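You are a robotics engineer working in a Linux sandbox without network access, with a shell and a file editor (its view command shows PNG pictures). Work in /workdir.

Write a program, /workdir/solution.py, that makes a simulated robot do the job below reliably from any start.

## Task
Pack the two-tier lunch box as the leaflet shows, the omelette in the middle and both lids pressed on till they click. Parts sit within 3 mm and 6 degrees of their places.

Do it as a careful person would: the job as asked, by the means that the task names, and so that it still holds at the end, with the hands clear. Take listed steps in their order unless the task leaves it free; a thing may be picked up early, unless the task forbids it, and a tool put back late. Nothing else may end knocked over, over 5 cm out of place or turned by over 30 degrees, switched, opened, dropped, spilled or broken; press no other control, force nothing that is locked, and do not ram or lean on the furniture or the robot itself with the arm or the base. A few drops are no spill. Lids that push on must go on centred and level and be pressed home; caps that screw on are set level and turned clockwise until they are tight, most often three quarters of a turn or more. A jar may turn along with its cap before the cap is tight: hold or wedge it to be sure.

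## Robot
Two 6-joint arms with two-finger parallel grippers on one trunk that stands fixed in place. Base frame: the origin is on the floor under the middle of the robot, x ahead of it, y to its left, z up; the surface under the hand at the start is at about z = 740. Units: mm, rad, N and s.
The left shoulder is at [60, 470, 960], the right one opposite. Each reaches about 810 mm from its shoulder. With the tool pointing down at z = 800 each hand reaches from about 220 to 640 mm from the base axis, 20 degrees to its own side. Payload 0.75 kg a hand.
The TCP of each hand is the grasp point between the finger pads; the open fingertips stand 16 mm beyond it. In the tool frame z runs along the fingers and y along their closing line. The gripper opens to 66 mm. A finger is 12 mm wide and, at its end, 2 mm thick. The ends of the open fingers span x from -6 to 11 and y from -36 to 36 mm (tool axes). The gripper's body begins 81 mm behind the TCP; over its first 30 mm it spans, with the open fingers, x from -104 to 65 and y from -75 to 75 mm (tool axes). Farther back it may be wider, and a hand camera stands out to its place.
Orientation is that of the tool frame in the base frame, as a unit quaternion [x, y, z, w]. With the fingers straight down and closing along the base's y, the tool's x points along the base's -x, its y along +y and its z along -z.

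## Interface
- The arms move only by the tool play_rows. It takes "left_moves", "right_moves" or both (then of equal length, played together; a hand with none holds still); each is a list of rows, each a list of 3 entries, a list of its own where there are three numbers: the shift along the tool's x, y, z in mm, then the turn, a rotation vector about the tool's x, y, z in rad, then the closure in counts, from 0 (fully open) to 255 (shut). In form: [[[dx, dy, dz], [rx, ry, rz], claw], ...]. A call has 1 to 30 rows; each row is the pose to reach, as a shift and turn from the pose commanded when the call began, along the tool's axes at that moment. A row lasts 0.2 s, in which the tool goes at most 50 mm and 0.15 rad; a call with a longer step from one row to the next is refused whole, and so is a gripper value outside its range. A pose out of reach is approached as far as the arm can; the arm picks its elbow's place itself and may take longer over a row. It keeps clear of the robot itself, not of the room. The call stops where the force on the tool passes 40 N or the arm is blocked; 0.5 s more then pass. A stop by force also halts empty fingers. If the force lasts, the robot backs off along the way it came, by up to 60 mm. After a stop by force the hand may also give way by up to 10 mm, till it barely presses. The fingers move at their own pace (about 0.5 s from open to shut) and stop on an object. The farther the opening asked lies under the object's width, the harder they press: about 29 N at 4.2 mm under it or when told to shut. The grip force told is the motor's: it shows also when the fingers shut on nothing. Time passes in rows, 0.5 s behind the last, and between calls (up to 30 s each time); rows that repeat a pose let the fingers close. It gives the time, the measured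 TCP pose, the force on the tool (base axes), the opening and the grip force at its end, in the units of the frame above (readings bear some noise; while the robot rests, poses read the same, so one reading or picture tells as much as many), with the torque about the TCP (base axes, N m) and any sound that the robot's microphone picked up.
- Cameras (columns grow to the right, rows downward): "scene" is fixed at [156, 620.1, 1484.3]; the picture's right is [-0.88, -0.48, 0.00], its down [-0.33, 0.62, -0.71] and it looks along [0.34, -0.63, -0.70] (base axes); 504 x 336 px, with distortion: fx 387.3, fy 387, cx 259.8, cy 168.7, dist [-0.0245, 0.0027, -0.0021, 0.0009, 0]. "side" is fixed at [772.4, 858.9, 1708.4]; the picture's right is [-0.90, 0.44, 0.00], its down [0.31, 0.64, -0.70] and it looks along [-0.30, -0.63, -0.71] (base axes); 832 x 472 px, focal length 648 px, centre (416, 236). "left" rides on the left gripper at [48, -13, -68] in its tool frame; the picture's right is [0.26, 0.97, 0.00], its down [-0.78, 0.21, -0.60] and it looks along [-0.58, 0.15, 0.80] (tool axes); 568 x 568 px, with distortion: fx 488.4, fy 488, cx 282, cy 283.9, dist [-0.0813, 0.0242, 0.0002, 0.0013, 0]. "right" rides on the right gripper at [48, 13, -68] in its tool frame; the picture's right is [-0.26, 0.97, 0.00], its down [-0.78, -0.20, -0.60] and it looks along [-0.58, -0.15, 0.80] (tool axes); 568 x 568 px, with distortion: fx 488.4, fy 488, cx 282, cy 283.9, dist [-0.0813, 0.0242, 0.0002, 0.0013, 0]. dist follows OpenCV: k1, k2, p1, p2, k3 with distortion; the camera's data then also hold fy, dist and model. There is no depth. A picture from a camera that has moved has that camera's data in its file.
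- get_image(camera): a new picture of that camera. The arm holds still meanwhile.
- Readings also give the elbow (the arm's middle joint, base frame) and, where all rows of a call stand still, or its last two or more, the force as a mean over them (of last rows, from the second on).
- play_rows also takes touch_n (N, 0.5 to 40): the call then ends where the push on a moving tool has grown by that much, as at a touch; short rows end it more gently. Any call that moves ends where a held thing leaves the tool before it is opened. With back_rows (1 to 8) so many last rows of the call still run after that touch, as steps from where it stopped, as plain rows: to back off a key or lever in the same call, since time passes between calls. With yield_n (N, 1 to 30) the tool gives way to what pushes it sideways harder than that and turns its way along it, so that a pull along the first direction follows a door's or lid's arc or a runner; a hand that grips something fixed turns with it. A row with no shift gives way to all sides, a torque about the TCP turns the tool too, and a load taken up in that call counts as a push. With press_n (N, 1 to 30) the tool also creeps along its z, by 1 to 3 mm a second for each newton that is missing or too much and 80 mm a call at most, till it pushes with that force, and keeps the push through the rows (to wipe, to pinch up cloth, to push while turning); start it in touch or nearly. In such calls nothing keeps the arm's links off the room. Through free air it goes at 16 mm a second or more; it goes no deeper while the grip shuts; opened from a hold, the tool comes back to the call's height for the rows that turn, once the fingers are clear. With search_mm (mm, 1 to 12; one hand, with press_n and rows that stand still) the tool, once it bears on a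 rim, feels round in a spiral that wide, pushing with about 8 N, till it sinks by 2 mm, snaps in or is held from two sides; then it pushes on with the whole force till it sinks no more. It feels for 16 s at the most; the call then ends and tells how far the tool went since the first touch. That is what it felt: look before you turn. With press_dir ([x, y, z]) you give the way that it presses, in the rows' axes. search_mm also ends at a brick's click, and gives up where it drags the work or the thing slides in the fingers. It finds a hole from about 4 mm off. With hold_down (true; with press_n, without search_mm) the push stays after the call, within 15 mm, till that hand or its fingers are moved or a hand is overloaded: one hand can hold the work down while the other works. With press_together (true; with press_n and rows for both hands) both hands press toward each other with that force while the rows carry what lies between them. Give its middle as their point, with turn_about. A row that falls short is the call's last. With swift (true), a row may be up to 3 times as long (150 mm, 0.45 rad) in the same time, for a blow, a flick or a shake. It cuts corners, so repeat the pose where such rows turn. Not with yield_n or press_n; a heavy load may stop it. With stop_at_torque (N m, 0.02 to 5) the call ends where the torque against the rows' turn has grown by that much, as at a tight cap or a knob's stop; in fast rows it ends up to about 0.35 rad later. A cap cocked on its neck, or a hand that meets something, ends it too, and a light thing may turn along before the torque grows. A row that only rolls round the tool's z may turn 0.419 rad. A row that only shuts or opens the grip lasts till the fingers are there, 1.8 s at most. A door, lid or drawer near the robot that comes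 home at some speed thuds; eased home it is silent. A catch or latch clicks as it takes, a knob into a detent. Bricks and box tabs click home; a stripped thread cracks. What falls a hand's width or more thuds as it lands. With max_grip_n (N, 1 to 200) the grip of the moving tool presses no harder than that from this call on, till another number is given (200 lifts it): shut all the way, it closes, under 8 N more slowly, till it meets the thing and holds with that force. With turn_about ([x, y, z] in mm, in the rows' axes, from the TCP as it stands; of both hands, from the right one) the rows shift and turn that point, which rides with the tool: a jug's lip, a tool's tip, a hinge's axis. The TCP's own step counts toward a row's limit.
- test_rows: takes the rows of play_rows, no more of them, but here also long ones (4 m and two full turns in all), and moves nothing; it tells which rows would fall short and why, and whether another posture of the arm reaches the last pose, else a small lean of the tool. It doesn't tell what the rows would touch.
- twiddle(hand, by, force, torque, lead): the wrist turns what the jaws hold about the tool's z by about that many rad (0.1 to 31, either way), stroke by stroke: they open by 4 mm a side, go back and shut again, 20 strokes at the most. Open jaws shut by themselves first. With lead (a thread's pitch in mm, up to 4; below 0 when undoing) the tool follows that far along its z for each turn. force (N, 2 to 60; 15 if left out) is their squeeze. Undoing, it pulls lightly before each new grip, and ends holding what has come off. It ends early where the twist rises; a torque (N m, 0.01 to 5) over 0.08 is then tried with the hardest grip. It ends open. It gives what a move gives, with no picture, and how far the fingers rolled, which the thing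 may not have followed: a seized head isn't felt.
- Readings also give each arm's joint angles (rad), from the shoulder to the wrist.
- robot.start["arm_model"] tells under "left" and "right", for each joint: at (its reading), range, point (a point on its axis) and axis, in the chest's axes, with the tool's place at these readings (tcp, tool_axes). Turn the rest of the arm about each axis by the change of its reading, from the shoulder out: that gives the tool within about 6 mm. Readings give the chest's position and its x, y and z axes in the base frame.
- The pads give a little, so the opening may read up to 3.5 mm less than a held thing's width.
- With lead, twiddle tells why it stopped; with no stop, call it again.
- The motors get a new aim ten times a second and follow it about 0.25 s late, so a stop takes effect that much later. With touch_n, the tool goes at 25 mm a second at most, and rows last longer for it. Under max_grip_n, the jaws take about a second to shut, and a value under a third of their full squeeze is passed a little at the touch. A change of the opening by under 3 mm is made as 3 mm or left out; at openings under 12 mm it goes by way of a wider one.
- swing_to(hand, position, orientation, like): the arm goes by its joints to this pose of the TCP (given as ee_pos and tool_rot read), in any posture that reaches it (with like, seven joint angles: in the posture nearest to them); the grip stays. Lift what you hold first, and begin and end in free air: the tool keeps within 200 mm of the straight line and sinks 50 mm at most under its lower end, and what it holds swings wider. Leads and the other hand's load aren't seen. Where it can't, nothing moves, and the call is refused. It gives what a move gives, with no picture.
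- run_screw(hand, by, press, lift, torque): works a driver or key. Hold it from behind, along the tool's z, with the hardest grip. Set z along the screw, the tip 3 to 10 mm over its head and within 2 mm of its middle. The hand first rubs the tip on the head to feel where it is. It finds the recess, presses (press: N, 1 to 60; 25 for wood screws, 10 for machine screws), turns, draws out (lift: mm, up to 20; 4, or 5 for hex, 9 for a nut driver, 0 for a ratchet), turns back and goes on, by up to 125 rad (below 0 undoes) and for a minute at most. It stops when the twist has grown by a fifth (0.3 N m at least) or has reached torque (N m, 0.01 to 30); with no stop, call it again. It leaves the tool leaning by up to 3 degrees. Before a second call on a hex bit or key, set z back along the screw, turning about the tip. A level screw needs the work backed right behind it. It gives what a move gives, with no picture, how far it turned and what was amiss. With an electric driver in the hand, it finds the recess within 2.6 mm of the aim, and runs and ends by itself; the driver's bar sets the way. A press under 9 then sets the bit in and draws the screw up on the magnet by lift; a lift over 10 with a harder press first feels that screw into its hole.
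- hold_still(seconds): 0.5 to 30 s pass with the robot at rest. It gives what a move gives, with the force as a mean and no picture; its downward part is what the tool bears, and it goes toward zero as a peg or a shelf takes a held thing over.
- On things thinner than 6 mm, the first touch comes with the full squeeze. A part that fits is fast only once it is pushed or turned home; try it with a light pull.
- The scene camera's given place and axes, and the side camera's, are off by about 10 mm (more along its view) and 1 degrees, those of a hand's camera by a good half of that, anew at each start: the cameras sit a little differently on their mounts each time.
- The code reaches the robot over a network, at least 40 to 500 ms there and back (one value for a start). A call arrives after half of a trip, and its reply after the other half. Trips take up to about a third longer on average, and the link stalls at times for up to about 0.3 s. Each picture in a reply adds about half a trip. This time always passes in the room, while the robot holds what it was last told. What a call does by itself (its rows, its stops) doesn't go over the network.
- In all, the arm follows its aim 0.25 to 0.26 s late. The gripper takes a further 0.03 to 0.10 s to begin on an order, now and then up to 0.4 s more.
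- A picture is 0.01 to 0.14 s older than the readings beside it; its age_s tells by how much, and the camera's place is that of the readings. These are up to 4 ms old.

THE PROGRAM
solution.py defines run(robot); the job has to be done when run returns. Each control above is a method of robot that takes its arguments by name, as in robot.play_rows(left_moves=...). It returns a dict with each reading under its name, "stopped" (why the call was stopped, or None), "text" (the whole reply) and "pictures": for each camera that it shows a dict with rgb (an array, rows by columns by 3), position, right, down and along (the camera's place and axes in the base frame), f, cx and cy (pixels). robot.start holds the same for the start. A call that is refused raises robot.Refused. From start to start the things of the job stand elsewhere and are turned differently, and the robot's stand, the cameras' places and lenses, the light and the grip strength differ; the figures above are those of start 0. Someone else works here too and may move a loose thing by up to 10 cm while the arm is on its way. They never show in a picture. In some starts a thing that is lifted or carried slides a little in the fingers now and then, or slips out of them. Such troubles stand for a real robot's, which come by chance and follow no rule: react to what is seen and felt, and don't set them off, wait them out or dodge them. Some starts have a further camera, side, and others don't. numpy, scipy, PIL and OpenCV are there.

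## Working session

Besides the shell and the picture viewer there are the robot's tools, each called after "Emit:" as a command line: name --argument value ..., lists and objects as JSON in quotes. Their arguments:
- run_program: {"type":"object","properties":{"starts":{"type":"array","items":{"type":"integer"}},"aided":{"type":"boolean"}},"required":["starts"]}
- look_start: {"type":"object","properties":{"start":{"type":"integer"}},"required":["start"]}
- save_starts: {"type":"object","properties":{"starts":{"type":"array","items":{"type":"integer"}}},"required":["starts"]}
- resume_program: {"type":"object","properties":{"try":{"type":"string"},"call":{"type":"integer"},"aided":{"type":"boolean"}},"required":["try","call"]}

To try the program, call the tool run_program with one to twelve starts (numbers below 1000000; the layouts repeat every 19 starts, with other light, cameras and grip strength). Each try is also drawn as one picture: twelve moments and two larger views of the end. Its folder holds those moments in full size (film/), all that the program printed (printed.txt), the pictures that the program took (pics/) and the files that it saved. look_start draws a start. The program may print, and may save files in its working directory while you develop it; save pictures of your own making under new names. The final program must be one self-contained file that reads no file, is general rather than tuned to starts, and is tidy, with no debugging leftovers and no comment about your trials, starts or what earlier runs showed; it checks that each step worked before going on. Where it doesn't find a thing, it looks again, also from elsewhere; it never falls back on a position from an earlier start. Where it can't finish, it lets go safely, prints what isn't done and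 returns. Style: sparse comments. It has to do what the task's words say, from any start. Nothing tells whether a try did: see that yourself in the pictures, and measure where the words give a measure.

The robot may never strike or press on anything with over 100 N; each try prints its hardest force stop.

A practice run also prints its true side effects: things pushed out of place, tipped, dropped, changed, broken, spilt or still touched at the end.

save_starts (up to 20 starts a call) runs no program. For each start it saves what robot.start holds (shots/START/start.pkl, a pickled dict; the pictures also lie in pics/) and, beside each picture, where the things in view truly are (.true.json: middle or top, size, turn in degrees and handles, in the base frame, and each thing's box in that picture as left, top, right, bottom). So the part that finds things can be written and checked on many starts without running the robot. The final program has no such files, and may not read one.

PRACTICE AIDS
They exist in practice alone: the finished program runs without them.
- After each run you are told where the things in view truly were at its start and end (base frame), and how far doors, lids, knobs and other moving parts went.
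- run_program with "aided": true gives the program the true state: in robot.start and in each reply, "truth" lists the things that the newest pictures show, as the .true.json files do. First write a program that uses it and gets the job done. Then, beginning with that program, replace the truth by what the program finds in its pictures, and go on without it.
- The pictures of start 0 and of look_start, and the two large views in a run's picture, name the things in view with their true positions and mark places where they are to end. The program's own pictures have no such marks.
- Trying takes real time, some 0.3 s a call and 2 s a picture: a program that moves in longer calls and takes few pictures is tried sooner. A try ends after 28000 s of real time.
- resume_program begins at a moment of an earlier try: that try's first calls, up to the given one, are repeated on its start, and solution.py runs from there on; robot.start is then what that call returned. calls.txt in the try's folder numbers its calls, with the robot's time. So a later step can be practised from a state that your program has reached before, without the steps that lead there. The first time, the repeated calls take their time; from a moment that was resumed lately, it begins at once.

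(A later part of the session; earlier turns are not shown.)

```bash
cd /workdir && cut -c1-250 runs/008_start9/log.txt | head -150
```

```text
[0] mount 0.8415260459264842
[1] mount 0.976737585897338
[8] look left rack*:0.77 divider:0.88 divider2:0.79  | rack true [344.0, 230.0, 751.0] -62.0 tilt 0 d [ 0.1  0.2 -0. ]
[12] look left inner*:0.94 rice:0.60  | inner true [346.0, 104.0, 749.0] 0.0 tilt 0 d [-0.3  0.3  0. ]
[16] look left upper*:0.76  | upper true [557.0, 358.0, 756.0] -165.0 tilt 0 d [0.4 0.  0. ]
[20] look left rice*:0.73  | rice true [556.0, 82.0, 761.0] 13.0 tilt 0 d [ 0.7 -0.5 -0. ]
[24] look left bean*:0.80 omelette:0.79  | bean true [494.0, -69.0, 761.0] -81.0 tilt 0 d [ 0.5  0.2 -0. ]
[28] look right tomato*:0.74 lid:0.86 bean:0.71 omelette:0.73  | tomato true [353.0, -170.0, 761.0] 14.0 tilt 0 d [-0.9 -0.9  0. ]
[32] look right lid*:0.88 omelette:0.78 tomato:0.77  | lid true [425.0, -219.0, 754.0] -90.0 tilt 0 d [-0.6  0.1  0. ]
[36] look right omelette*:0.87 lid:0.55 bean:0.74  | omelette true [508.0, -212.0, 761.0] 81.0 tilt 0 d [ 0.3 -0.2 -0. ]
[40] look right bean*:0.85 rice:0.64  | bean true [494.0, -69.0, 761.0] -81.0 tilt 0 d [ 0.5 -0.2 -0. ]
[44] look right inner*:0.93 divider2:0.83 rack:0.90 divider:0.79  | inner true [346.0, 104.0, 749.0] 0.0 tilt 0 d [-0.1  0.6  0. ]
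[45] site [320.   0. 740.   0.   0.   0.] []
[45] fetch rice left 26.50830243021852 [ -2.7   0.   38.1   0.  160.    0. ]
[47] look left rice*:0.74  | rice true [556.0, 82.0, 761.0] 13.0 tilt 0 d [0.6 0.  0. ]
[49] look left rice*:0.69  | rice true [556.0, 82.0, 761.0] 13.0 tilt 0 d [0.5 0.  0. ]
[52]     settle 3 [[0.9, -0.2, 1.6]]
[53]    down z 766.1 err [ 0.6 -1.   4.  -0.3 -0.3 -0. ] F [-0.2  0.5  1.7] open 66.1
[57]     settle 4 [[-0.6, -0.3, -1.0]]
[58]    gripped z 760.9 err [-1.2  0.2 -1.1 -0.   0.2  0. ] F [0.  0.4 2.6] open 57.7
[60] look left rice*:0.58  | rice true [556.0, 82.0, 778.0] 13.0 tilt 0 d [-1.7  0.4  0.3]
[60]    in hand [  0.    0.    0.    0.3 160.3   0.8] [ 0.1 -0.  20.6]
[64] look left rice*:0.57  | rice true [321.0, 3.0, 786.0] 0.0 tilt 1 d [-1.3  0.4 -0.5]
[64]    in hand [  0.    0.    0.    0.1 160.4   0.4] [ 0.3 -0.  20.6]
[67]     settle 3 [[0.6, 1.7, -0.7]]
[72] look left rice*:0.72 bean:0.76  | rice true [322.0, -1.0, 761.0] 0.0 tilt 0 d [-0.7  0.6 -0. ]
[72] fetch inner left 27.962083236515127 [  3.   0.  22.   0. 180.   0.]
[75] look left inner*:0.96  | inner true [346.0, 104.0, 749.0] 0.0 tilt 0 d [-0.1  0.7  0. ]
[77] look left inner*:0.91  | inner true [346.0, 104.0, 749.0] 0.0 tilt 0 d [-0.1  0.7  0. ]
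[79]     settle 2 [[-0.2, -0.7, 1.9]]
[80]    down z 748.0 err [ 0.  -0.9  2.  -0.3 -0.2  0.1] F [-2.1  1.3  1.5] open 66.1
[81]     settle 1 [[0.3, 0.3, 0.3]]
[82]    gripped z 746.4 err [ 1.  -0.2  0.4  0.   0.   0.1] F [-2.2  1.6  2.1] open 57.4
[84] look left inner*:0.87  | inner true [347.0, 104.0, 771.0] 0.0 tilt 0 d [-0.8  0.7  0.1]
[84]    in hand [   0.     0.     0.     0.1 -179.8   -0.2] [ 0.6 -0.   6.4]
[89] look left inner*:0.87  | inner true [321.0, 0.0, 809.0] 0.0 tilt 1 d [-0.9  0.9  0.2]
[89]    in hand [   0.     0.     0.     0.2 -179.8   -0.2] [0.6 0.  9.8]
[90] look right rice*:0.71 inner*:0.73 tomato:0.76  | rice true [322.0, -1.0, 761.0] 0.0 tilt 0 d [-0.5  0.5 -0. ] | inner true [321.0, 0.0, 809.0] 0.0 tilt 1 d [-0.4  0.5  0.2]
[90]    gaps [[-1.2, 2.0, 23.7], [-0.7, 2.0, 25.0], [-1.2, 0.4, 23.5], [-0.7, 0.4, 24.7]]
[92] look left inner*:0.87  | inner true [321.0, 2.0, 795.0] 0.0 tilt 0 d [ 0.3 -0.1 -0.1]
[93] look right rice*:0.66 inner*:0.76 tomato:0.78  | rice true [322.0, -1.0, 761.0] 0.0 tilt 0 d [-0.3  0.5 -0. ] | inner true [321.0, 2.0, 795.0] 0.0 tilt 0 d [ 0.1 -0.2 -0.1]
[93]    gaps [[-0.5, 2.3, 9.8], [-0.6, 2.2, 10.3], [-0.5, 2.4, 9.6], [-0.6, 2.4, 10.1]]
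[94]     settle 1 [[0.2, 0.6, -1.0], [0.1, 0.6, -0.9], [0.2, 0.6, -0.9], [0.1, 0.6, -0.7]]
[95]    lower 1 [[-0.2, 0.8, 1.6], [-0.3, 0.8, 1.9], [-0.2, 1.1, 1.4], [-0.3, 1.1, 1.6]] z 787.5 err [-0.2  0.9  1.6  0.2  0.1  0.1] F [-1.3  1.5  1.4] open 57.1
[96]    lower -5 [[0.1, -0.1, 0.6], [0.0, -0.1, 0.6], [0.1, 0.2, 1.0], [0.0, 0.2, 1.1]] z 786.7 err [ 0.1  0.   0.8  0.  -0.2  0.1] F [ 0.8  1.  11.6] open 57.1
[97] look left inner*:0.87  | inner true [322.0, 0.0, 786.0] 0.0 tilt 0 d [-0.3 -0.5 -0.1]
[98] look right rice*:0.89 inner*:0.84 tomato:0.77  | rice true [322.0, 0.0, 761.0] 0.0 tilt 0 d [-0.4  0.1 -0. ] | inner true [322.0, 0.0, 786.0] 0.0 tilt 0 d [-0.3 -0.4  0.2]
[98]    gaps [[-0.3, 0.6, 1.0], [0.5, 0.6, 1.0], [-0.3, -1.6, 1.5], [0.4, -1.6, 1.5]]
[102] look left inner*:0.95 rice*:- bean:0.75  | rice true [322.0, 0.0, 761.0] 0.0 tilt 0 d [-0.6  0.7 -0. ] | inner true [322.0, 0.0, 786.0] 0.0 tilt 0 d [-0.6  0.6  0.5]
[103] look right inner*:0.92 rice*:0.85 divider2:0.81 rack:0.93 divider:0.71 tomato:0.76  | rice true [322.0, 0.0, 761.0] 0.0 tilt 0 d [-0.5  0.3 -0. ] | inner true [322.0, 0.0, 786.0] 0.0 tilt 0 d [-0.7  0.6  0.4]
[103]    placed inner [-0.1  0.3  1.4  0.3 -0.2 -0.8]
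[107]     settle 2 [[1.3, 0.4, 0.5]]
[108]    touch z 786.9 err [ 0.6  0.2  0.5 -0.1 -0.2  0.2] F [1.  0.4 4.5] open 0.0
[109]    press 5 z 786.8 err [ 0.7 -0.   0.4 -0.1 -0.2  0.2] F [-0.3  1.4  8. ] open 0.0
[110]    press 10 z 786.6 err [ 0.7 -0.1  0.2 -0.2 -0.1  0.1] F [ 0.7  1.7 13.8] open 0.0
[111]    >> None ['heard: snap']
[111]    press 15 z 785.8 err [ 0.9 -0.1 -0.6 -0.1 -0.2  0.1] F [ 0.8  0.3 17.8] open 0.0
[115] look left inner*:0.94 rice*:- bean:0.72  | rice true [322.0, 0.0, 761.0] 0.0 tilt 0 d [-1.5  0.  -0. ] | inner true [322.0, 0.0, 785.0] 0.0 tilt 0 d [-1.5  0.5  1.2]
[116] look right inner*:0.90 rice*:0.87 divider:0.67 tomato:0.77  | rice true [322.0, 0.0, 761.0] 0.0 tilt 0 d [-0.9  0.2 -0. ] | inner true [322.0, 0.0, 785.0] 0.0 tilt 0 d [-1.   0.4  0.9]
[116]    pressed inner [-0.1  0.3 36.9  0.4 -0.2 -0.8]
[116] fetch upper left 25.439022280424183 [ -3.   0.  30. 180.  -0.   0.]
[121] look left upper*:0.84  | upper true [557.0, 358.0, 756.0] -165.0 tilt 0 d [-0.3 -0.3 -0. ]
[123] look left upper*:0.76  | upper true [557.0, 358.0, 756.0] -165.0 tilt 0 d [-0.2 -0.2 -0. ]
[126]     settle 3 [[0.5, -1.5, 1.2]]
[127]    down z 753.8 err [-1.1 -1.2 -0.2 -0.3  0.3  0.1] F [ 0.1 -0.1  1. ] open 65.8
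[128]     settle 1 [[-0.7, -0.8, -0.6]]
[129]    gripped z 753.4 err [-0.4 -0.7 -0.6 -0.1 -0.   0.1] F [ 5.9 -1.3 -0.7] open 51.3
[131] look left upper*:0.68  | upper true [558.0, 357.0, 777.0] -165.0 tilt 0 d [ 0.5  0.5 -0.4]
[131]    in hand [   0.     0.     0.  -179.7   -0.1   -0.1] [ 1.7  0.4 14.1]
[135] look left upper*:0.66  | upper true [323.0, 0.0, 839.0] -180.0 tilt 1 d [ 1.2  0.2 -1. ]
[135]    in hand [   0.     0.     0.  -177.9   -0.    -0. ] [ 1.8  0.3 13.7]
[136] look right rice*:0.86 upper*:0.86 tomato:0.78  | rice true [322.0, 0.0, 761.0] 0.0 tilt 0 d [-0.8  0.2 -0. ] | upper true [323.0, 0.0, 839.0] -180.0 tilt 1 d [-0.1  0.5 -0.3]
[136]    gaps [[-2.2, -0.8, 38.9], [-2.3, -0.8, 38.0], [-2.3, -0.7, 35.7], [-2.3, -0.7, 34.9]]
[138] look left upper*:0.68  | upper true [325.0, 1.0, 822.0] -180.0 tilt 1 d [ 0.6  0.3 -0.7]
[139] look right rice*:0.85 upper*:0.78 tomato:0.77  | rice true [322.0, 0.0, 761.0] 0.0 tilt 0 d [-0.8  0.3 -0. ] | upper true [325.0, 1.0, 822.0] -180.0 tilt 1 d [ 0.3  0.5 -0.7]
[139]    gaps [[-4.6, -1.5, 21.0], [-4.6, -1.5, 20.7], [-4.6, -1.5, 18.2], [-4.6, -1.5, 17.9]]
[145]     settle 6 [[-0.2, -0.8, 0.7], [-0.2, -0.8, 0.9], [-0.2, -0.7, 0.6], [-0.2, -0.7, 0.8]]
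[146]    lower 4 [[-0.5, 0.2, 6.2], [-0.6, 0.2, 6.2], [-0.5, 0.4, 5.7], [-0.6, 0.4, 5.8]] z 805.3 err [ 0.5 -0.3  6.  -0.1 -0.2  0.1] F [0.4 0.  2.9] open 51.3
[147]    lower -5 [[-0.9, 0.3, 0.1], [-1.0, 0.3, 0.1], [-0.9, 0.5, -0.4], [-1.0, 0.5, -0.3]] z 799.2 err [ 0.9 -0.3 -0.1 -0.1 -0.1  0.1] F [0.1 0.3 7.2] open 51.3
[148] look left upper*:0.67  | upper true [322.0, -1.0, 802.0] -180.0 tilt 1 d [ 0.5  1.4 -1.1]
[149] look right rice*:0.87 upper*:0.76 tomato:0.78  | rice true [322.0, -1.0, 761.0] 0.0 tilt 0 d [-0.3  0.8 -0. ] | upper true [322.0, -1.0, 802.0] -180.0 tilt 1 d [-0.1  1.4 -0.9]
[149]    gaps [[-0.5, -0.5, -1.0], [-0.6, -0.5, -0.3], [-0.5, -0.3, -1.2], [-0.6, -0.3, -0.6]]
[153] look left upper*:0.85 rice*:- bean:0.73  | rice true [322.0, -1.0, 761.0] 0.0 tilt 0 d [-0.5  0.7 -0. ] | upper true [322.0, -1.0, 802.0] -180.0 tilt 0 d [-0.4  1.1 -0.9]
[154] look right upper*:0.80 rice*:0.85 divider2:0.81 rack:0.92 divider:0.72 tomato:0.78  | rice true [322.0, -1.0, 761.0] 0.0 tilt 0 d [-0.5  0.7 -0. ] | upper true [322.0, -1.0, 802.0] -180.0 tilt 0 d [-0.6  1.2 -0.5]
[154]    placed upper [-0.  -0.4 -0.4  0.2 -0.1  0.1]
[154] fetch divider left 10.84377391054203 [   0.     3.    37.   127.3 -127.3   -0. ]
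[158] look left divider*:0.89 divider2:0.85  | divider true [334.0, 248.0, 770.0] -152.0 tilt 0 d [-0.   0.3  0.5]
[160] look left divider*:0.85 divider2:0.81  | divider true [334.0, 248.0, 770.0] -152.0 tilt 0 d [-0.   0.3  0.5]
[163]     settle 3 [[-0.2, 0.3, -0.2]]
[164]    down z 771.7 err [-1.   0.6  0.7  0.  -0.1  0.1] F [0.5 0.3 0.9] open 21.2
[164]     settle 0 [[-1.0, 0.6, 0.7]]
[165]    gripped z 770.9 err [-2.3  1.2 -0.1  0.2  0.   0.1] F [-0.4  0.5  2.9] open 2.3
[167] look left divider*:0.59 divider2:0.80  | divider true [334.0, 249.0, 795.0] -152.0 tilt 1 d [-1.   0.4  0.1]
[167]    in hand [   0.     0.     0.   125.7 -128.6   -0.6] [ 0.4 -1.6 21.3]
[171] look left divider*:0.53 upper:0.63  | divider true [298.0, 2.0, 857.0] 89.0 tilt 3 d [-0.2  0.4  3.1]
[171]    in hand [   0.     0.    -0.  -125.5  128.4   -1. ] [ 0.3 -1.2 22.6]
[172] look right rice*:0.93 divider*:0.87 upper:0.77 tomato:0.74  | rice true [322.0, -1.0, 761.0] 0.0 tilt 0 d [-0.5  0.7 -0. ] | divider true [298.0, 2.0, 857.0] 89.0 tilt 3 d [-0.4 -0.1  1.5]
[172]    gaps [[-3.8, -2.5, 49.9], [-3.4, -2.5, 49.1], [-3.8, -2.5, 49.8], [-3.4, -2.5, 49.0]]
[174] look left divider*:0.56  | divider true [297.0, 3.0, 845.0] 89.0 tilt 2 d [0.1 0.5 0.8]
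[175] look right rice*:0.92 divider*:0.81 upper:0.77 tomato:0.73  | rice true [322.0, -1.0, 761.0] 0.0 tilt 0 d [-0.5  0.7 -0. ] | divider true [297.0, 3.0, 844.0] 89.0 tilt 2 d [-0.1  0.4  1.3]
[175]    gaps [[-2.2, -3.8, 36.5], [-2.6, -3.8, 36.0], [-2.2, -3.8, 36.4], [-2.6, -3.8, 36.0]]
[179]     settle 4 [[-0.1, -0.3, 1.0], [-0.1, -0.3, 1.2], [-0.1, -0.3, 1.0], [-0.1, -0.3, 1.2]]
[180]    lower 24 [[0.6, -0.3, 24.1], [0.4, -0.3, 24.1], [0.6, -0.3, 24.1], [0.4, -0.3, 24.1]] z 836.9 err [-0.5  0.1 24.1 -0.1  0.1  0.2] F [-0.6 -0.1  2.2] open 2.3
[181]    lower 14 [[0.9, -0.6, 14.0], [0.9, -0.6, 13.9], [0.9, -0.6, 14.1], [0.9, -0.6, 13.9]] z 826.8 err [-0.8  0.4 14.   0.2  0.2  0. ] F [0.2 0.2 1.6] open 2.3
[182]    lower 5 [[0.8, -0.3, 5.4], [0.9, -0.3, 5.5], [0.8, -0.3, 5.4], [0.9, -0.3, 5.5]] z 818.3 err [-0.8  0.3  5.5 -0.1  0.1 -0.1] F [-0.3 -1.6  1.5] open 2.3
[183]    lower -5 [[0.6, 0.5, 1.9], [0.6, 0.5, 2.2], [0.6, 0.5, 1.9], [0.6, 0.5, 2.2]] z 814.8 err [-0.6 -0.4  2.1 -0.4 -0.   0. ] F [-1.   2.   8.7] open 2.3
[184] look left divider*:0.42  | divider true [296.0, 0.0, 811.0] 89.0 tilt 1 d [-0.3  0.6  0.1]
[185] look right rice*:0.91 divider*:0.80 upper:0.74 tomato:0.73  | rice true [322.0, 1.0, 761.0] -1.0 tilt 0 d [-0.  -0.4 -0. ] | divider true [296.0, 0.0, 811.0] 89.0 tilt 1 d [-0.4  0.4 -0.2]
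[185]    gaps [[-0.3, 0.9, 1.5], [-0.7, 0.9, 1.9], [-0.3, 0.9, 1.5], [-0.7, 0.9, 1.9]]
[189] look left divider*:0.91 rice*:0.53 tomato:0.78 upper:0.69  | rice true [322.0, 1.0, 761.0] -1.0 tilt 0 d [-0.4 -0.5 -0. ] | divider true [295.0, 0.0, 811.0] 89.0 tilt 0 d [-0.5  0.6 -0.3]
[190] look right divider*:0.88 rice*:0.91 upper:0.75 divider2:0.82 rack:0.92 tomato:0.73  | rice true [322.0, 1.0, 761.0] -1.0 tilt 0 d [-0.3 -0.3 -0. ] | divider true [295.0, 0.0, 811.0] 89.0 tilt 0 d [-0.2  0.7 -0.5]
[190]    placed divider [-0.   0.9  1.3  0.7  0.5 -0.1]
[190] fetch divider2 left 9.08046738555648 [   0.     3.    37.   127.3 -127.3   -0. ]
[194] look left divider2*:0.88  | divider2 true [354.0, 211.0, 770.0] -152.0 tilt 0 d [-0.8  0.4  0.5]
[196] look left divider2*:0.88 rack:0.62  | divider2 true [354.0, 211.0, 770.0] -152.0 tilt 0 d [-0.8  0.4  0.5]
[199]     settle 3 [[0.3, 0.8, 0.4]]
[200]    down z 771.2 err [-0.5  0.7  0.3  0.1  0.1  0.2] F [ 1.  -0.1  1.8] open 22.3
[200]     settle 0 [[-0.5, 0.7, 0.3]]
[201]    gripped z 770.2 err [-1.2  0.2 -0.7 -0.2  0.3  0.1] F [ 1.1 -0.4  5.1] open 2.3
[203] look left divider2*:0.60 rack:0.63  | divider2 true [354.0, 210.0, 794.0] -152.0 tilt 1 d [-0.7  1.1  0.6]
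[203]    in hand [  -0.     0.    -0.   126.1 -127.6    1.3] [ 0.3 -1.4 20. ]
[208] look left divider2*:0.57 divider:0.60  | divider2 true [352.0, 3.0, 861.0] 88.0 tilt 2 d [-0.7  0.3  0.4]
[208]    in hand [   0.     0.     0.   126.1 -127.9    0.7] [ 0.3 -1.3 20.2]
[209] look right rice*:0.86 divider2*:0.74 upper:0.78 divider:0.89 rack:0.92 tomato:0.74  | rice true [322.0, 1.0, 761.0] -1.0 tilt 0 d [-0.3 -0.2 -0. ] | divider2 true [352.0, 3.0, 861.0] 88.0 tilt 2 d [-0.7  0.2  0.1]
[209]    gaps [[-2.5, -3.2, 52.2], [-2.5, -3.2, 51.6], [-2.5, -3.2, 52.2], [-2.5, -3.2, 51.6]]
[211] look left divider2*:0.57 divider:0.62  | divider2 true [352.0, 3.0, 845.0] 88.0 tilt 2 d [-0.4  0.1 -0.2]
[212] look right rice*:0.88 divider2*:0.83 upper:0.76 divider:0.90 rack:0.93 tomato:0.74  | rice true [322.0, 1.0, 761.0] -1.0 tilt 0 d [-0.3 -0.2 -0. ] | divider2 true [352.0, 3.0, 845.0] 88.0 tilt 2 d [-0.6  0.1 -0.3]
[212]    gaps [[-2.7, -2.9, 35.7], [-2.6, -2.9, 35.2], [-2.7, -2.9, 35.7], [-2.6, -2.9, 35.2]]
[214]     settle 2 [[0.1, -0.5, 1.3], [0.0, -0.5, 1.4], [0.1, -0.5, 1.3], [0.0, -0.5, 1.4]]
[215]    lower 24 [[0.6, -0.0, 24.9], [0.6, -0.0, 25.1], [0.6, -0.0, 24.9], [0.6, -0.0, 25.1]] z 834.1 err [-0.6 -0.1 25.  -0.3  0.   0. ] F [-0.1 -1.9  1.3] open 2.3
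[216]    lower 14 [[1.2, -0.9, 13.8], [1.2, -0.9, 13.7], [1.2, -0.9, 13.8], [1.2, -0.9, 13.7]] z 822.8 err [-1.1  0.7 13.8  0.2  0.2  0. ] F [ 0.3 -1.9  1.2] open 2.3
[217]    lower 5 [[1.4, -1.4, 3.9], [1.4, -1.4, 3.7], [1.4, -1.4, 3.9], [1.4, -1.4, 3.7]] z 812.9 err [-1.3  1.3  3.9  0.3  0.2 -0. ] F [-2.3  2.2  0.4] open 2.3
[218]    lower -5 [[0.0, 0.7, 0.6], [-0.0, 0.7, 0.8], [0.0, 0.7, 0.6], [-0.0, 0.7, 0.8]] z 809.8 err [-0.  -0.6  0.7 -0.2 -0.1  0.1] F [-0.4 -1.8 11.4] open 2.3
[219] look left divider2*:0.45  | divider2 true [351.0, 0.0, 810.0] 88.0 tilt 1 d [-0.5  0.7  0.2]
[220] look right rice*:0.91 divider2*:0.86 upper:0.74 tomato:0.75  | rice true [323.0, 2.0, 761.0] -1.0 tilt 0 d [-0.5 -0.2 -0. ] | divider2 true [351.0, 0.0, 810.0] 89.0 tilt 1 d [-0.6  0.7  0.1]
[220]    gaps [[-0.6, 0.8, 0.8], [-1.1, 0.8, 1.1], [-0.6, 0.9, 0.8], [-1.1, 0.9, 1.1]]
[224] look left divider2*:0.88 rice*:0.53 lid:0.64 bean:0.82 upper:0.69 divider:0.77  | rice true [323.0, 2.0, 761.0] -1.0 tilt 0 d [-0.6 -0.2 -0. ] | divider2 true [350.0, 0.0, 811.0] 89.0 tilt 0 d [ 0.1  0.9 -0.5]
[225] look right divider2*:0.89 rice*:0.89 upper:0.77 divider:0.89 rack:0.93 tomato:0.74  | rice true [323.0, 2.0, 761.0] -1.0 tilt 0 d [-0.4 -0.1 -0. ] | divider2 true [350.0, 0.0, 811.0] 89.0 tilt 0 d [ 0.3  0.8 -0.7]
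[225]    placed divider2 [-0.9  0.9  1.1  0.6  0.7  0.1]
[225] fetch bean right 40.14150409419219 [   0.     1.    47.5 -123.7  123.7    7.6]
[229] look right bean*:0.86  | bean true [494.0, -69.0, 761.0] -81.0 tilt 0 d [ 0.4 -0.2  0. ]
[231] look right bean*:0.86  | bean true [494.0, -69.0, 761.0] -81.0 tilt 0 d [ 0.4 -0.2  0. ]
[233]     settle 2 [[-0.6, 0.3, -2.1]]
[234]    down z 774.9 err [-0.7  0.4  3.7  0.  -0.2 -0. ] F [-0.2  0.2  1.1] open 58.0
[236]     settle 2 [[-1.0, 0.6, -0.1]]
[237]    gripped z 771.3 err [-0.8  0.5  0.1 -0.   0.   0.1] F [0.7 1.7 1.1] open 43.5
[239] look right bean*:0.83  | bean true [494.0, -69.0, 780.0] -81.0 tilt 0 d [-0.3 -0.3 -0.1]
[239]    in hand [   0.     0.     0.  -124.   123.7    7.5] [-0.  -0.9 31.1]
[244] look right bean*:0.85  | bean true [270.0, 2.0, 877.0] -92.0 tilt 1 d [-0.4  1.   1.1]
[244]    in hand [   0.     0.     0.  -124.1  123.6    7.5] [ 0.  -0.8 31.1]
```

View /workdir/runs/008_start9/film.png

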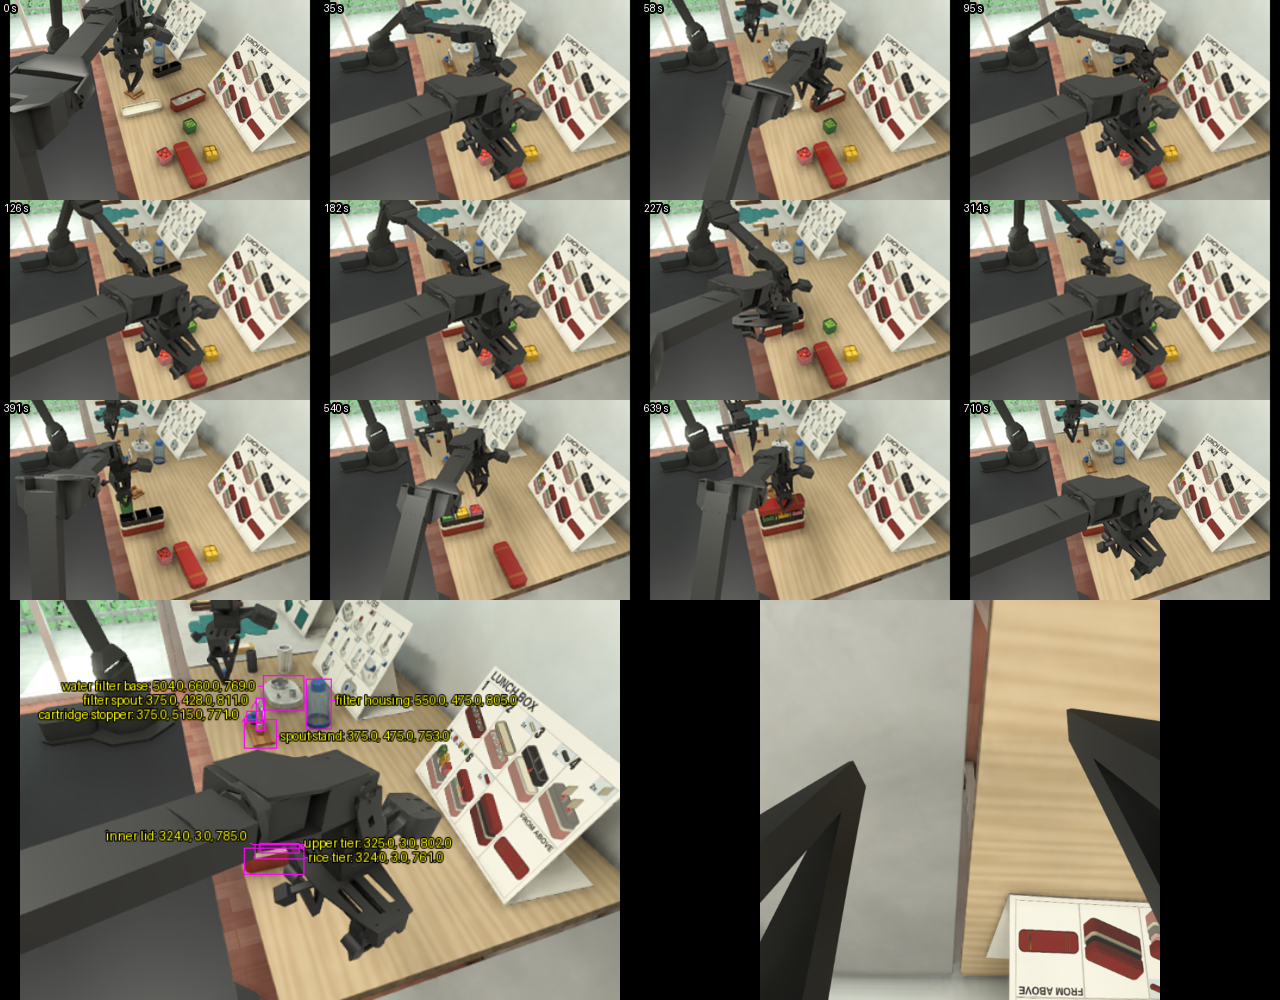

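```bash
cd /workdir && cut -c1-250 runs/008_start9/log.txt | sed -n '151,175p;228,290p' | grep -v settle
```

```text
[245] look left rice*:0.93 bean*:0.70 divider:0.89 upper:0.71 divider2:0.88 omelette:0.66  | rice true [323.0, 2.0, 761.0] -1.0 tilt 0 d [-0.4 -0.1 -0.1] | bean true [270.0, 2.0, 877.0] -92.0 tilt 1 d [-0.8  1.1  0.6]
[245]    gaps [[-0.3, 0.2, 67.5], [-0.2, 0.2, 67.9], [-0.3, 0.1, 67.4], [-0.2, 0.1, 67.8]]
[249] look right bean*:0.86 divider2:0.87  | bean true [271.0, 2.0, 848.0] -91.0 tilt 1 d [-0.5  0.6 -0.1]
[250] look left rice*:0.93 bean*:0.71 upper:0.70 divider2:0.88 omelette:0.68  | rice true [323.0, 2.0, 761.0] -1.0 tilt 0 d [-0.4 -0.1 -0.1] | bean true [271.0, 2.0, 848.0] -91.0 tilt 1 d [-0.5  0.6 -0.2]
[250]    gaps [[0.6, 1.3, 37.8], [0.5, 1.3, 37.9], [0.6, 1.4, 37.7], [0.5, 1.4, 37.9]]
[254]    lower 24 [[1.5, -1.6, 23.3], [1.4, -1.6, 23.0], [1.5, -1.5, 23.5], [1.4, -1.5, 23.2]] z 843.3 err [-1.4 -1.5 23.2 -0.2  0.4  0.1] F [-0.4 -0.7  0.6] open 43.5
[255]    lower 14 [[0.7, 0.6, 14.4], [0.9, 0.6, 14.5], [0.7, 0.4, 14.5], [0.9, 0.4, 14.5]] z 834.5 err [ 0.4 -0.9 14.5 -0.1 -0.1 -0.3] F [0.2 0.8 1.4] open 43.5
[256]    lower 5 [[1.2, -0.1, 4.4], [1.2, -0.1, 4.4], [1.2, -0.0, 4.4], [1.2, -0.0, 4.4]] z 824.5 err [-0.1 -1.2  4.4  0.  -0.   0. ] F [0.2 0.9 1. ] open 43.5
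[257]    lower -5 [[0.8, -0.0, 0.5], [0.6, -0.0, 0.6], [0.7, 0.1, 0.3], [0.6, 0.1, 0.4]] z 820.5 err [-0.  -0.8  0.4  0.2 -0.1  0.2] F [-2.9 -5.4  7.9] open 43.5
[258] look right bean*:0.81 upper:0.69 divider2:0.70  | bean true [270.0, 2.0, 811.0] -91.0 tilt 0 d [-0.5  1.2 -0.3]
[259] look left rice*:0.94 bean*:0.61 upper:0.64 divider2:0.85  | rice true [323.0, 2.0, 761.0] -1.0 tilt 0 d [-0.4 -0.1 -0.1] | bean true [270.0, 2.0, 811.0] -91.0 tilt 0 d [-0.3  1.3 -0.2]
[259]    gaps [[0.3, 0.4, 0.8], [0.2, 0.4, 0.9], [0.3, 0.5, 0.7], [0.2, 0.5, 0.8]]
[263] look right bean*:0.87 rice*:- divider2:0.77 upper:0.88  | rice true [323.0, 2.0, 761.0] -1.0 tilt 0 d [ 0.2  0.2 -0.1] | bean true [270.0, 3.0, 811.0] -91.0 tilt 0 d [-0.5  0.6  1.2]
[264] look left bean*:0.69 rice*:0.94 tomato:0.56 upper:0.64 divider2:0.85 lid:0.69 omelette:0.68  | rice true [323.0, 2.0, 761.0] -1.0 tilt 0 d [-0.3  0.2 -0.1] | bean true [270.0, 3.0, 811.0] -91.0 tilt 0 d [-0.7  0.7  0.3]
[264]    placed bean [ 0.2 -0.2  1.4 -0.3  0.   0.2]
[264] fetch omelette right 35.614891254980165 [ -0.   -3.   46.5 127.3 127.3   0. ]
[268] look right omelette*:0.93  | omelette true [508.0, -212.0, 761.0] 81.0 tilt 0 d [ 0.  -0.2 -0. ]
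[270] look right omelette*:0.90  | omelette true [508.0, -212.0, 761.0] 81.0 tilt 0 d [ 0.  -0.2 -0. ]
[275]    down z 770.6 err [-1.2  0.3  0.1  0.1  0.1  0.1] F [0.7 0.4 1.7] open 56.5
[277]    gripped z 770.7 err [ 0.   0.2  0.2 -0.  -0.1 -0. ] F [-1.4 -1.1  2.2] open 43.5
[279] look right omelette*:0.88  | omelette true [508.0, -212.0, 780.0] 81.0 tilt 0 d [-0.3 -0.6  0.3]
[351]    down z 746.0 err [-1.5 -0.5 -0.   0.1  0.   0. ] F [-4.  -2.6  2.4] open 66.1
[353]    gripped z 745.8 err [ 0.1 -0.2 -0.2  0.1 -0.1 -0.1] F [-3.4 -1.4  0.5] open 57.4
[355] look right lid*:0.81  | lid true [424.0, -219.0, 775.0] -90.0 tilt 0 d [-0.3  0.2  0.5]
[355]    in hand [   0.     0.     0.  -179.9   -0.4    0.3] [-0.   0.1  5.9]
[359] look right lid*:0.75  | lid true [325.0, 0.0, 872.0] 178.0 tilt 0 d [ 0.3  0.7 -0.2]
[359]    in hand [   0.     0.     0.  -179.9   -0.4    0.2] [-0.1  0.1  5.9]
[360] look left rice*:0.90 lid*:0.85  | rice true [323.0, 2.0, 761.0] -1.0 tilt 0 d [-0.3  0.1 -0.1] | lid true [325.0, 0.0, 872.0] 178.0 tilt 0 d [-0.2  0.6  0.2]
[360]    gaps [[-1.9, 1.2, 51.9], [-1.8, 1.2, 52.3], [-1.9, 1.2, 50.4], [-1.9, 1.2, 50.8]]
[365] look right lid*:0.77  | lid true [324.0, 1.0, 838.0] 178.0 tilt 0 d [-0.1  0.3 -0.2]
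[366] look left rice*:0.90 lid*:0.85  | rice true [323.0, 2.0, 761.0] -1.0 tilt 0 d [-0.2  0.1 -0.1] | lid true [324.0, 1.0, 838.0] 178.0 tilt 0 d [-0.4  0.4 -0.1]
[366]    gaps [[-0.6, 0.9, 17.1], [-0.5, 0.9, 17.4], [-0.6, 0.6, 16.6], [-0.5, 0.6, 16.9]]
[371]    lower 6 [[0.0, -0.1, 8.6], [0.0, -0.1, 8.2], [0.0, -0.1, 7.8], [0.0, -0.1, 7.5]] z 820.7 err [-0.   0.   8.   0.3 -0.3  0. ] F [ 0.3 -0.1  1.6] open 57.4
[372]    lower 0 [[-1.1, -1.2, 7.1], [-1.2, -1.2, 6.6], [-1.2, -1.1, 6.0], [-1.2, -1.1, 5.5]] z 819.0 err [ 1.2  1.   6.3  0.4 -0.4  0. ] F [-1.7 -4.7  2.8] open 57.4
[373] look right lid*:0.76  | lid true [325.0, 3.0, 827.0] 178.0 tilt 1 d [-0.6  0.3  0.1]
[374] look left rice*:0.89 lid*:0.85  | rice true [324.0, 3.0, 761.0] -2.0 tilt 0 d [-0.2 -0.2 -0.1] | lid true [325.0, 3.0, 827.0] 178.0 tilt 1 d [-0.7  0.3  0.3]
[374]    gaps [[-0.2, -0.7, 7.1], [-0.3, -0.7, 6.7], [-0.2, -0.3, 6.0], [-0.3, -0.3, 5.6]]
[376] look right lid*:0.77  | lid true [325.0, 2.0, 869.0] 178.0 tilt 1 d [-0.4  0.7 -0.3]
[376]    in hand [   0.     0.     0.  -179.9   -0.4    0.2] [-0.2  0.1  5.8]
[377] look left rice*:0.88 lid*:0.85  | rice true [324.0, 3.0, 761.0] -2.0 tilt 0 d [-0.1 -0.1 -0.1] | lid true [325.0, 2.0, 869.0] 178.0 tilt 1 d [-0.5  0.7 -0. ]
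[377]    gaps [[-0.3, -0.2, 48.6], [-0.4, -0.2, 48.4], [-0.3, -0.1, 47.8], [-0.4, -0.1, 47.6]]
[380] look right lid*:0.78  | lid true [324.0, 3.0, 841.0] 178.0 tilt 1 d [0.5 0.4 0.5]
[381] look left rice*:0.89 lid*:0.86  | rice true [324.0, 3.0, 761.0] -2.0 tilt 0 d [-0.  -0.1 -0.1] | lid true [324.0, 3.0, 841.0] 178.0 tilt 1 d [0.3 0.4 0.5]
[381]    gaps [[0.1, -0.7, 20.7], [0.0, -0.7, 20.6], [0.1, -0.5, 20.5], [0.0, -0.5, 20.4]]
[386]    lower 6 [[0.9, 0.7, 6.0], [1.0, 0.7, 6.0], [0.9, 0.3, 6.3], [1.0, 0.3, 6.3]] z 818.9 err [-1.  -0.5  6.1 -0.   0.1 -0.1] F [-1.8 -0.6  0.2] open 57.4
[387]    lower 0 [[0.5, 0.2, 5.6], [0.7, 0.2, 5.5], [0.5, -0.2, 5.5], [0.7, -0.2, 5.4]] z 818.2 err [-0.6 -0.   5.5  0.1 -0.  -0.1] F [-0.7 -1.8  5.3] open 57.4
[388] look right lid*:0.75  | lid true [324.0, 3.0, 826.0] 178.0 tilt 1 d [-0.   0.3  0.6]
[389] look left rice*:0.89 lid*:0.85  | rice true [324.0, 3.0, 761.0] -2.0 tilt 0 d [ 0.1 -0.  -0.1] | lid true [324.0, 3.0, 826.0] 178.0 tilt 1 d [-0.   0.4  0.6]
[389]    gaps [[0.5, -0.5, 5.9], [0.4, -0.5, 5.7], [0.5, -0.2, 5.8], [0.4, -0.2, 5.6]]
[391] look right lid*:0.78  | lid true [325.0, 3.0, 867.0] 178.0 tilt 0 d [-0.3  0.5  0.3]
[391]    in hand [   0.     0.     0.  -179.9   -0.4    0.3] [-0.2  0.1  5.9]
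[392] look left rice*:0.88 lid*:0.86  | rice true [324.0, 3.0, 761.0] -2.0 tilt 0 d [ 0.2  0.1 -0.1] | lid true [325.0, 3.0, 867.0] 178.0 tilt 0 d [-0.4  0.5  0.5]
[392]    gaps [[-0.1, -0.9, 46.9], [-0.2, -0.9, 47.0], [-0.1, -0.4, 46.2], [-0.2, -0.4, 46.4]]
[395] look right lid*:0.77  | lid true [325.0, 2.0, 840.0] 178.0 tilt 1 d [-0.2  0.8  0.2]
[396] look left rice*:0.89 lid*:0.84  | rice true [324.0, 3.0, 761.0] -2.0 tilt 0 d [ 0.2 -0.1 -0.1] | lid true [325.0, 2.0, 840.0] 178.0 tilt 1 d [-0.2  0.9  0.2]
[396]    gaps [[-0.3, -0.2, 19.7], [-0.4, -0.2, 19.6], [-0.3, 0.1, 19.1], [-0.4, 0.1, 18.9]]
[399]    lower 6 [[0.2, -0.4, 7.4], [0.1, -0.4, 7.7], [0.2, -0.0, 7.4], [0.1, -0.0, 7.6]] z 820.3 err [-0.1  0.2  7.5 -0.2 -0.   0.1] F [0.3 0.5 0.8] open 57.4
[400]    lower 0 [[-0.1, -0.6, 5.2], [-0.1, -0.6, 5.3], [-0.1, -0.5, 5.1], [-0.1, -0.5, 5.3]] z 818.0 err [ 0.1  0.5  5.2 -0.1 -0.   0. ] F [1.  1.2 9.1] open 57.4
[401] look right lid*:0.75  | lid true [325.0, 3.0, 826.0] 178.0 tilt 0 d [-0.3  0.7  0.2]
[402] look left rice*:0.89 lid*:0.86  | rice true [324.0, 3.0, 761.0] -2.0 tilt 0 d [ 0.3  0.  -0.1] | lid true [325.0, 3.0, 826.0] 178.0 tilt 0 d [-0.2  0.7  0.3]
[402]    gaps [[-0.0, -0.7, 5.5], [-0.2, -0.7, 5.6], [-0.0, -0.2, 5.2], [-0.2, -0.2, 5.4]]
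[404] look right lid*:0.77  | lid true [325.0, 3.0, 866.0] 178.0 tilt 0 d [-0.3 -0.3  0.1]
[404]    in hand [   0.     0.     0.  -179.9   -0.4    0.3] [-0.2  0.1  5.9]
[405] look left rice*:0.87 lid*:0.86  | rice true [324.0, 3.0, 761.0] -2.0 tilt 0 d [ 0.3  0.1 -0.1] | lid true [325.0, 3.0, 866.0] 178.0 tilt 0 d [-0.3 -0.2  0.3]
[405]    gaps [[0.0, -0.1, 45.3], [-0.2, -0.1, 45.7], [0.0, 0.4, 45.3], [-0.2, 0.4, 45.6]]
[408] look right lid*:0.77  | lid true [324.0, 3.0, 839.0] 178.0 tilt 0 d [0.3 0.4 0.7]
[409] look left rice*:0.87 lid*:0.84  | rice true [324.0, 3.0, 761.0] -2.0 tilt 0 d [ 0.3 -0.  -0.1] | lid true [324.0, 3.0, 839.0] 178.0 tilt 0 d [0.2 0.4 0.7]
[409]    gaps [[0.5, -0.6, 18.8], [0.4, -0.6, 18.8], [0.5, -0.2, 18.8], [0.4, -0.2, 18.8]]
[411]    lower 6 [[0.2, 0.7, 5.6], [0.4, 0.7, 5.9], [0.2, 0.1, 5.6], [0.4, 0.1, 5.8]] z 818.5 err [-0.3 -0.4  5.7 -0.2 -0.  -0.2] F [0.5 0.2 2.2] open 57.4
[412]    lower 0 [[-0.1, -0.0, 5.3], [-0.0, -0.0, 5.4], [-0.1, -0.2, 5.2], [-0.0, -0.2, 5.4]] z 818.0 err [ 0.   0.1  5.3 -0.1 -0.  -0.1] F [-0.4 -0.2  9.5] open 57.4
[413] look right lid*:0.76  | lid true [325.0, 3.0, 826.0] 178.0 tilt 0 d [-0.2  0.7  0.3]
[414] look left rice*:0.89 lid*:0.86  | rice true [324.0, 3.0, 761.0] -2.0 tilt 0 d [ 0.5 -0.1 -0.1] | lid true [325.0, 3.0, 826.0] 178.0 tilt 0 d [-0.2  0.6  0.4]
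[414]    gaps [[0.1, -0.8, 5.6], [-0.0, -0.8, 5.7], [0.1, -0.4, 5.3], [-0.0, -0.4, 5.4]]
[419] look right lid*:0.20 rice*:-  | rice true [324.0, 3.0, 761.0] -2.0 tilt 0 d [ 0.5 -0.1 -0.1] | lid true [324.0, 3.0, 826.0] 178.0 tilt 0 d [ 0.7 -0.1 41. ]
[420] look left lid*:0.12 rice*:0.89  | rice true [324.0, 3.0, 761.0] -2.0 tilt 0 d [ 0.4 -0.2 -0.1] | lid true [324.0, 3.0, 826.0] 178.0 tilt 0 d [ 0.7 -0.2 41. ]
```

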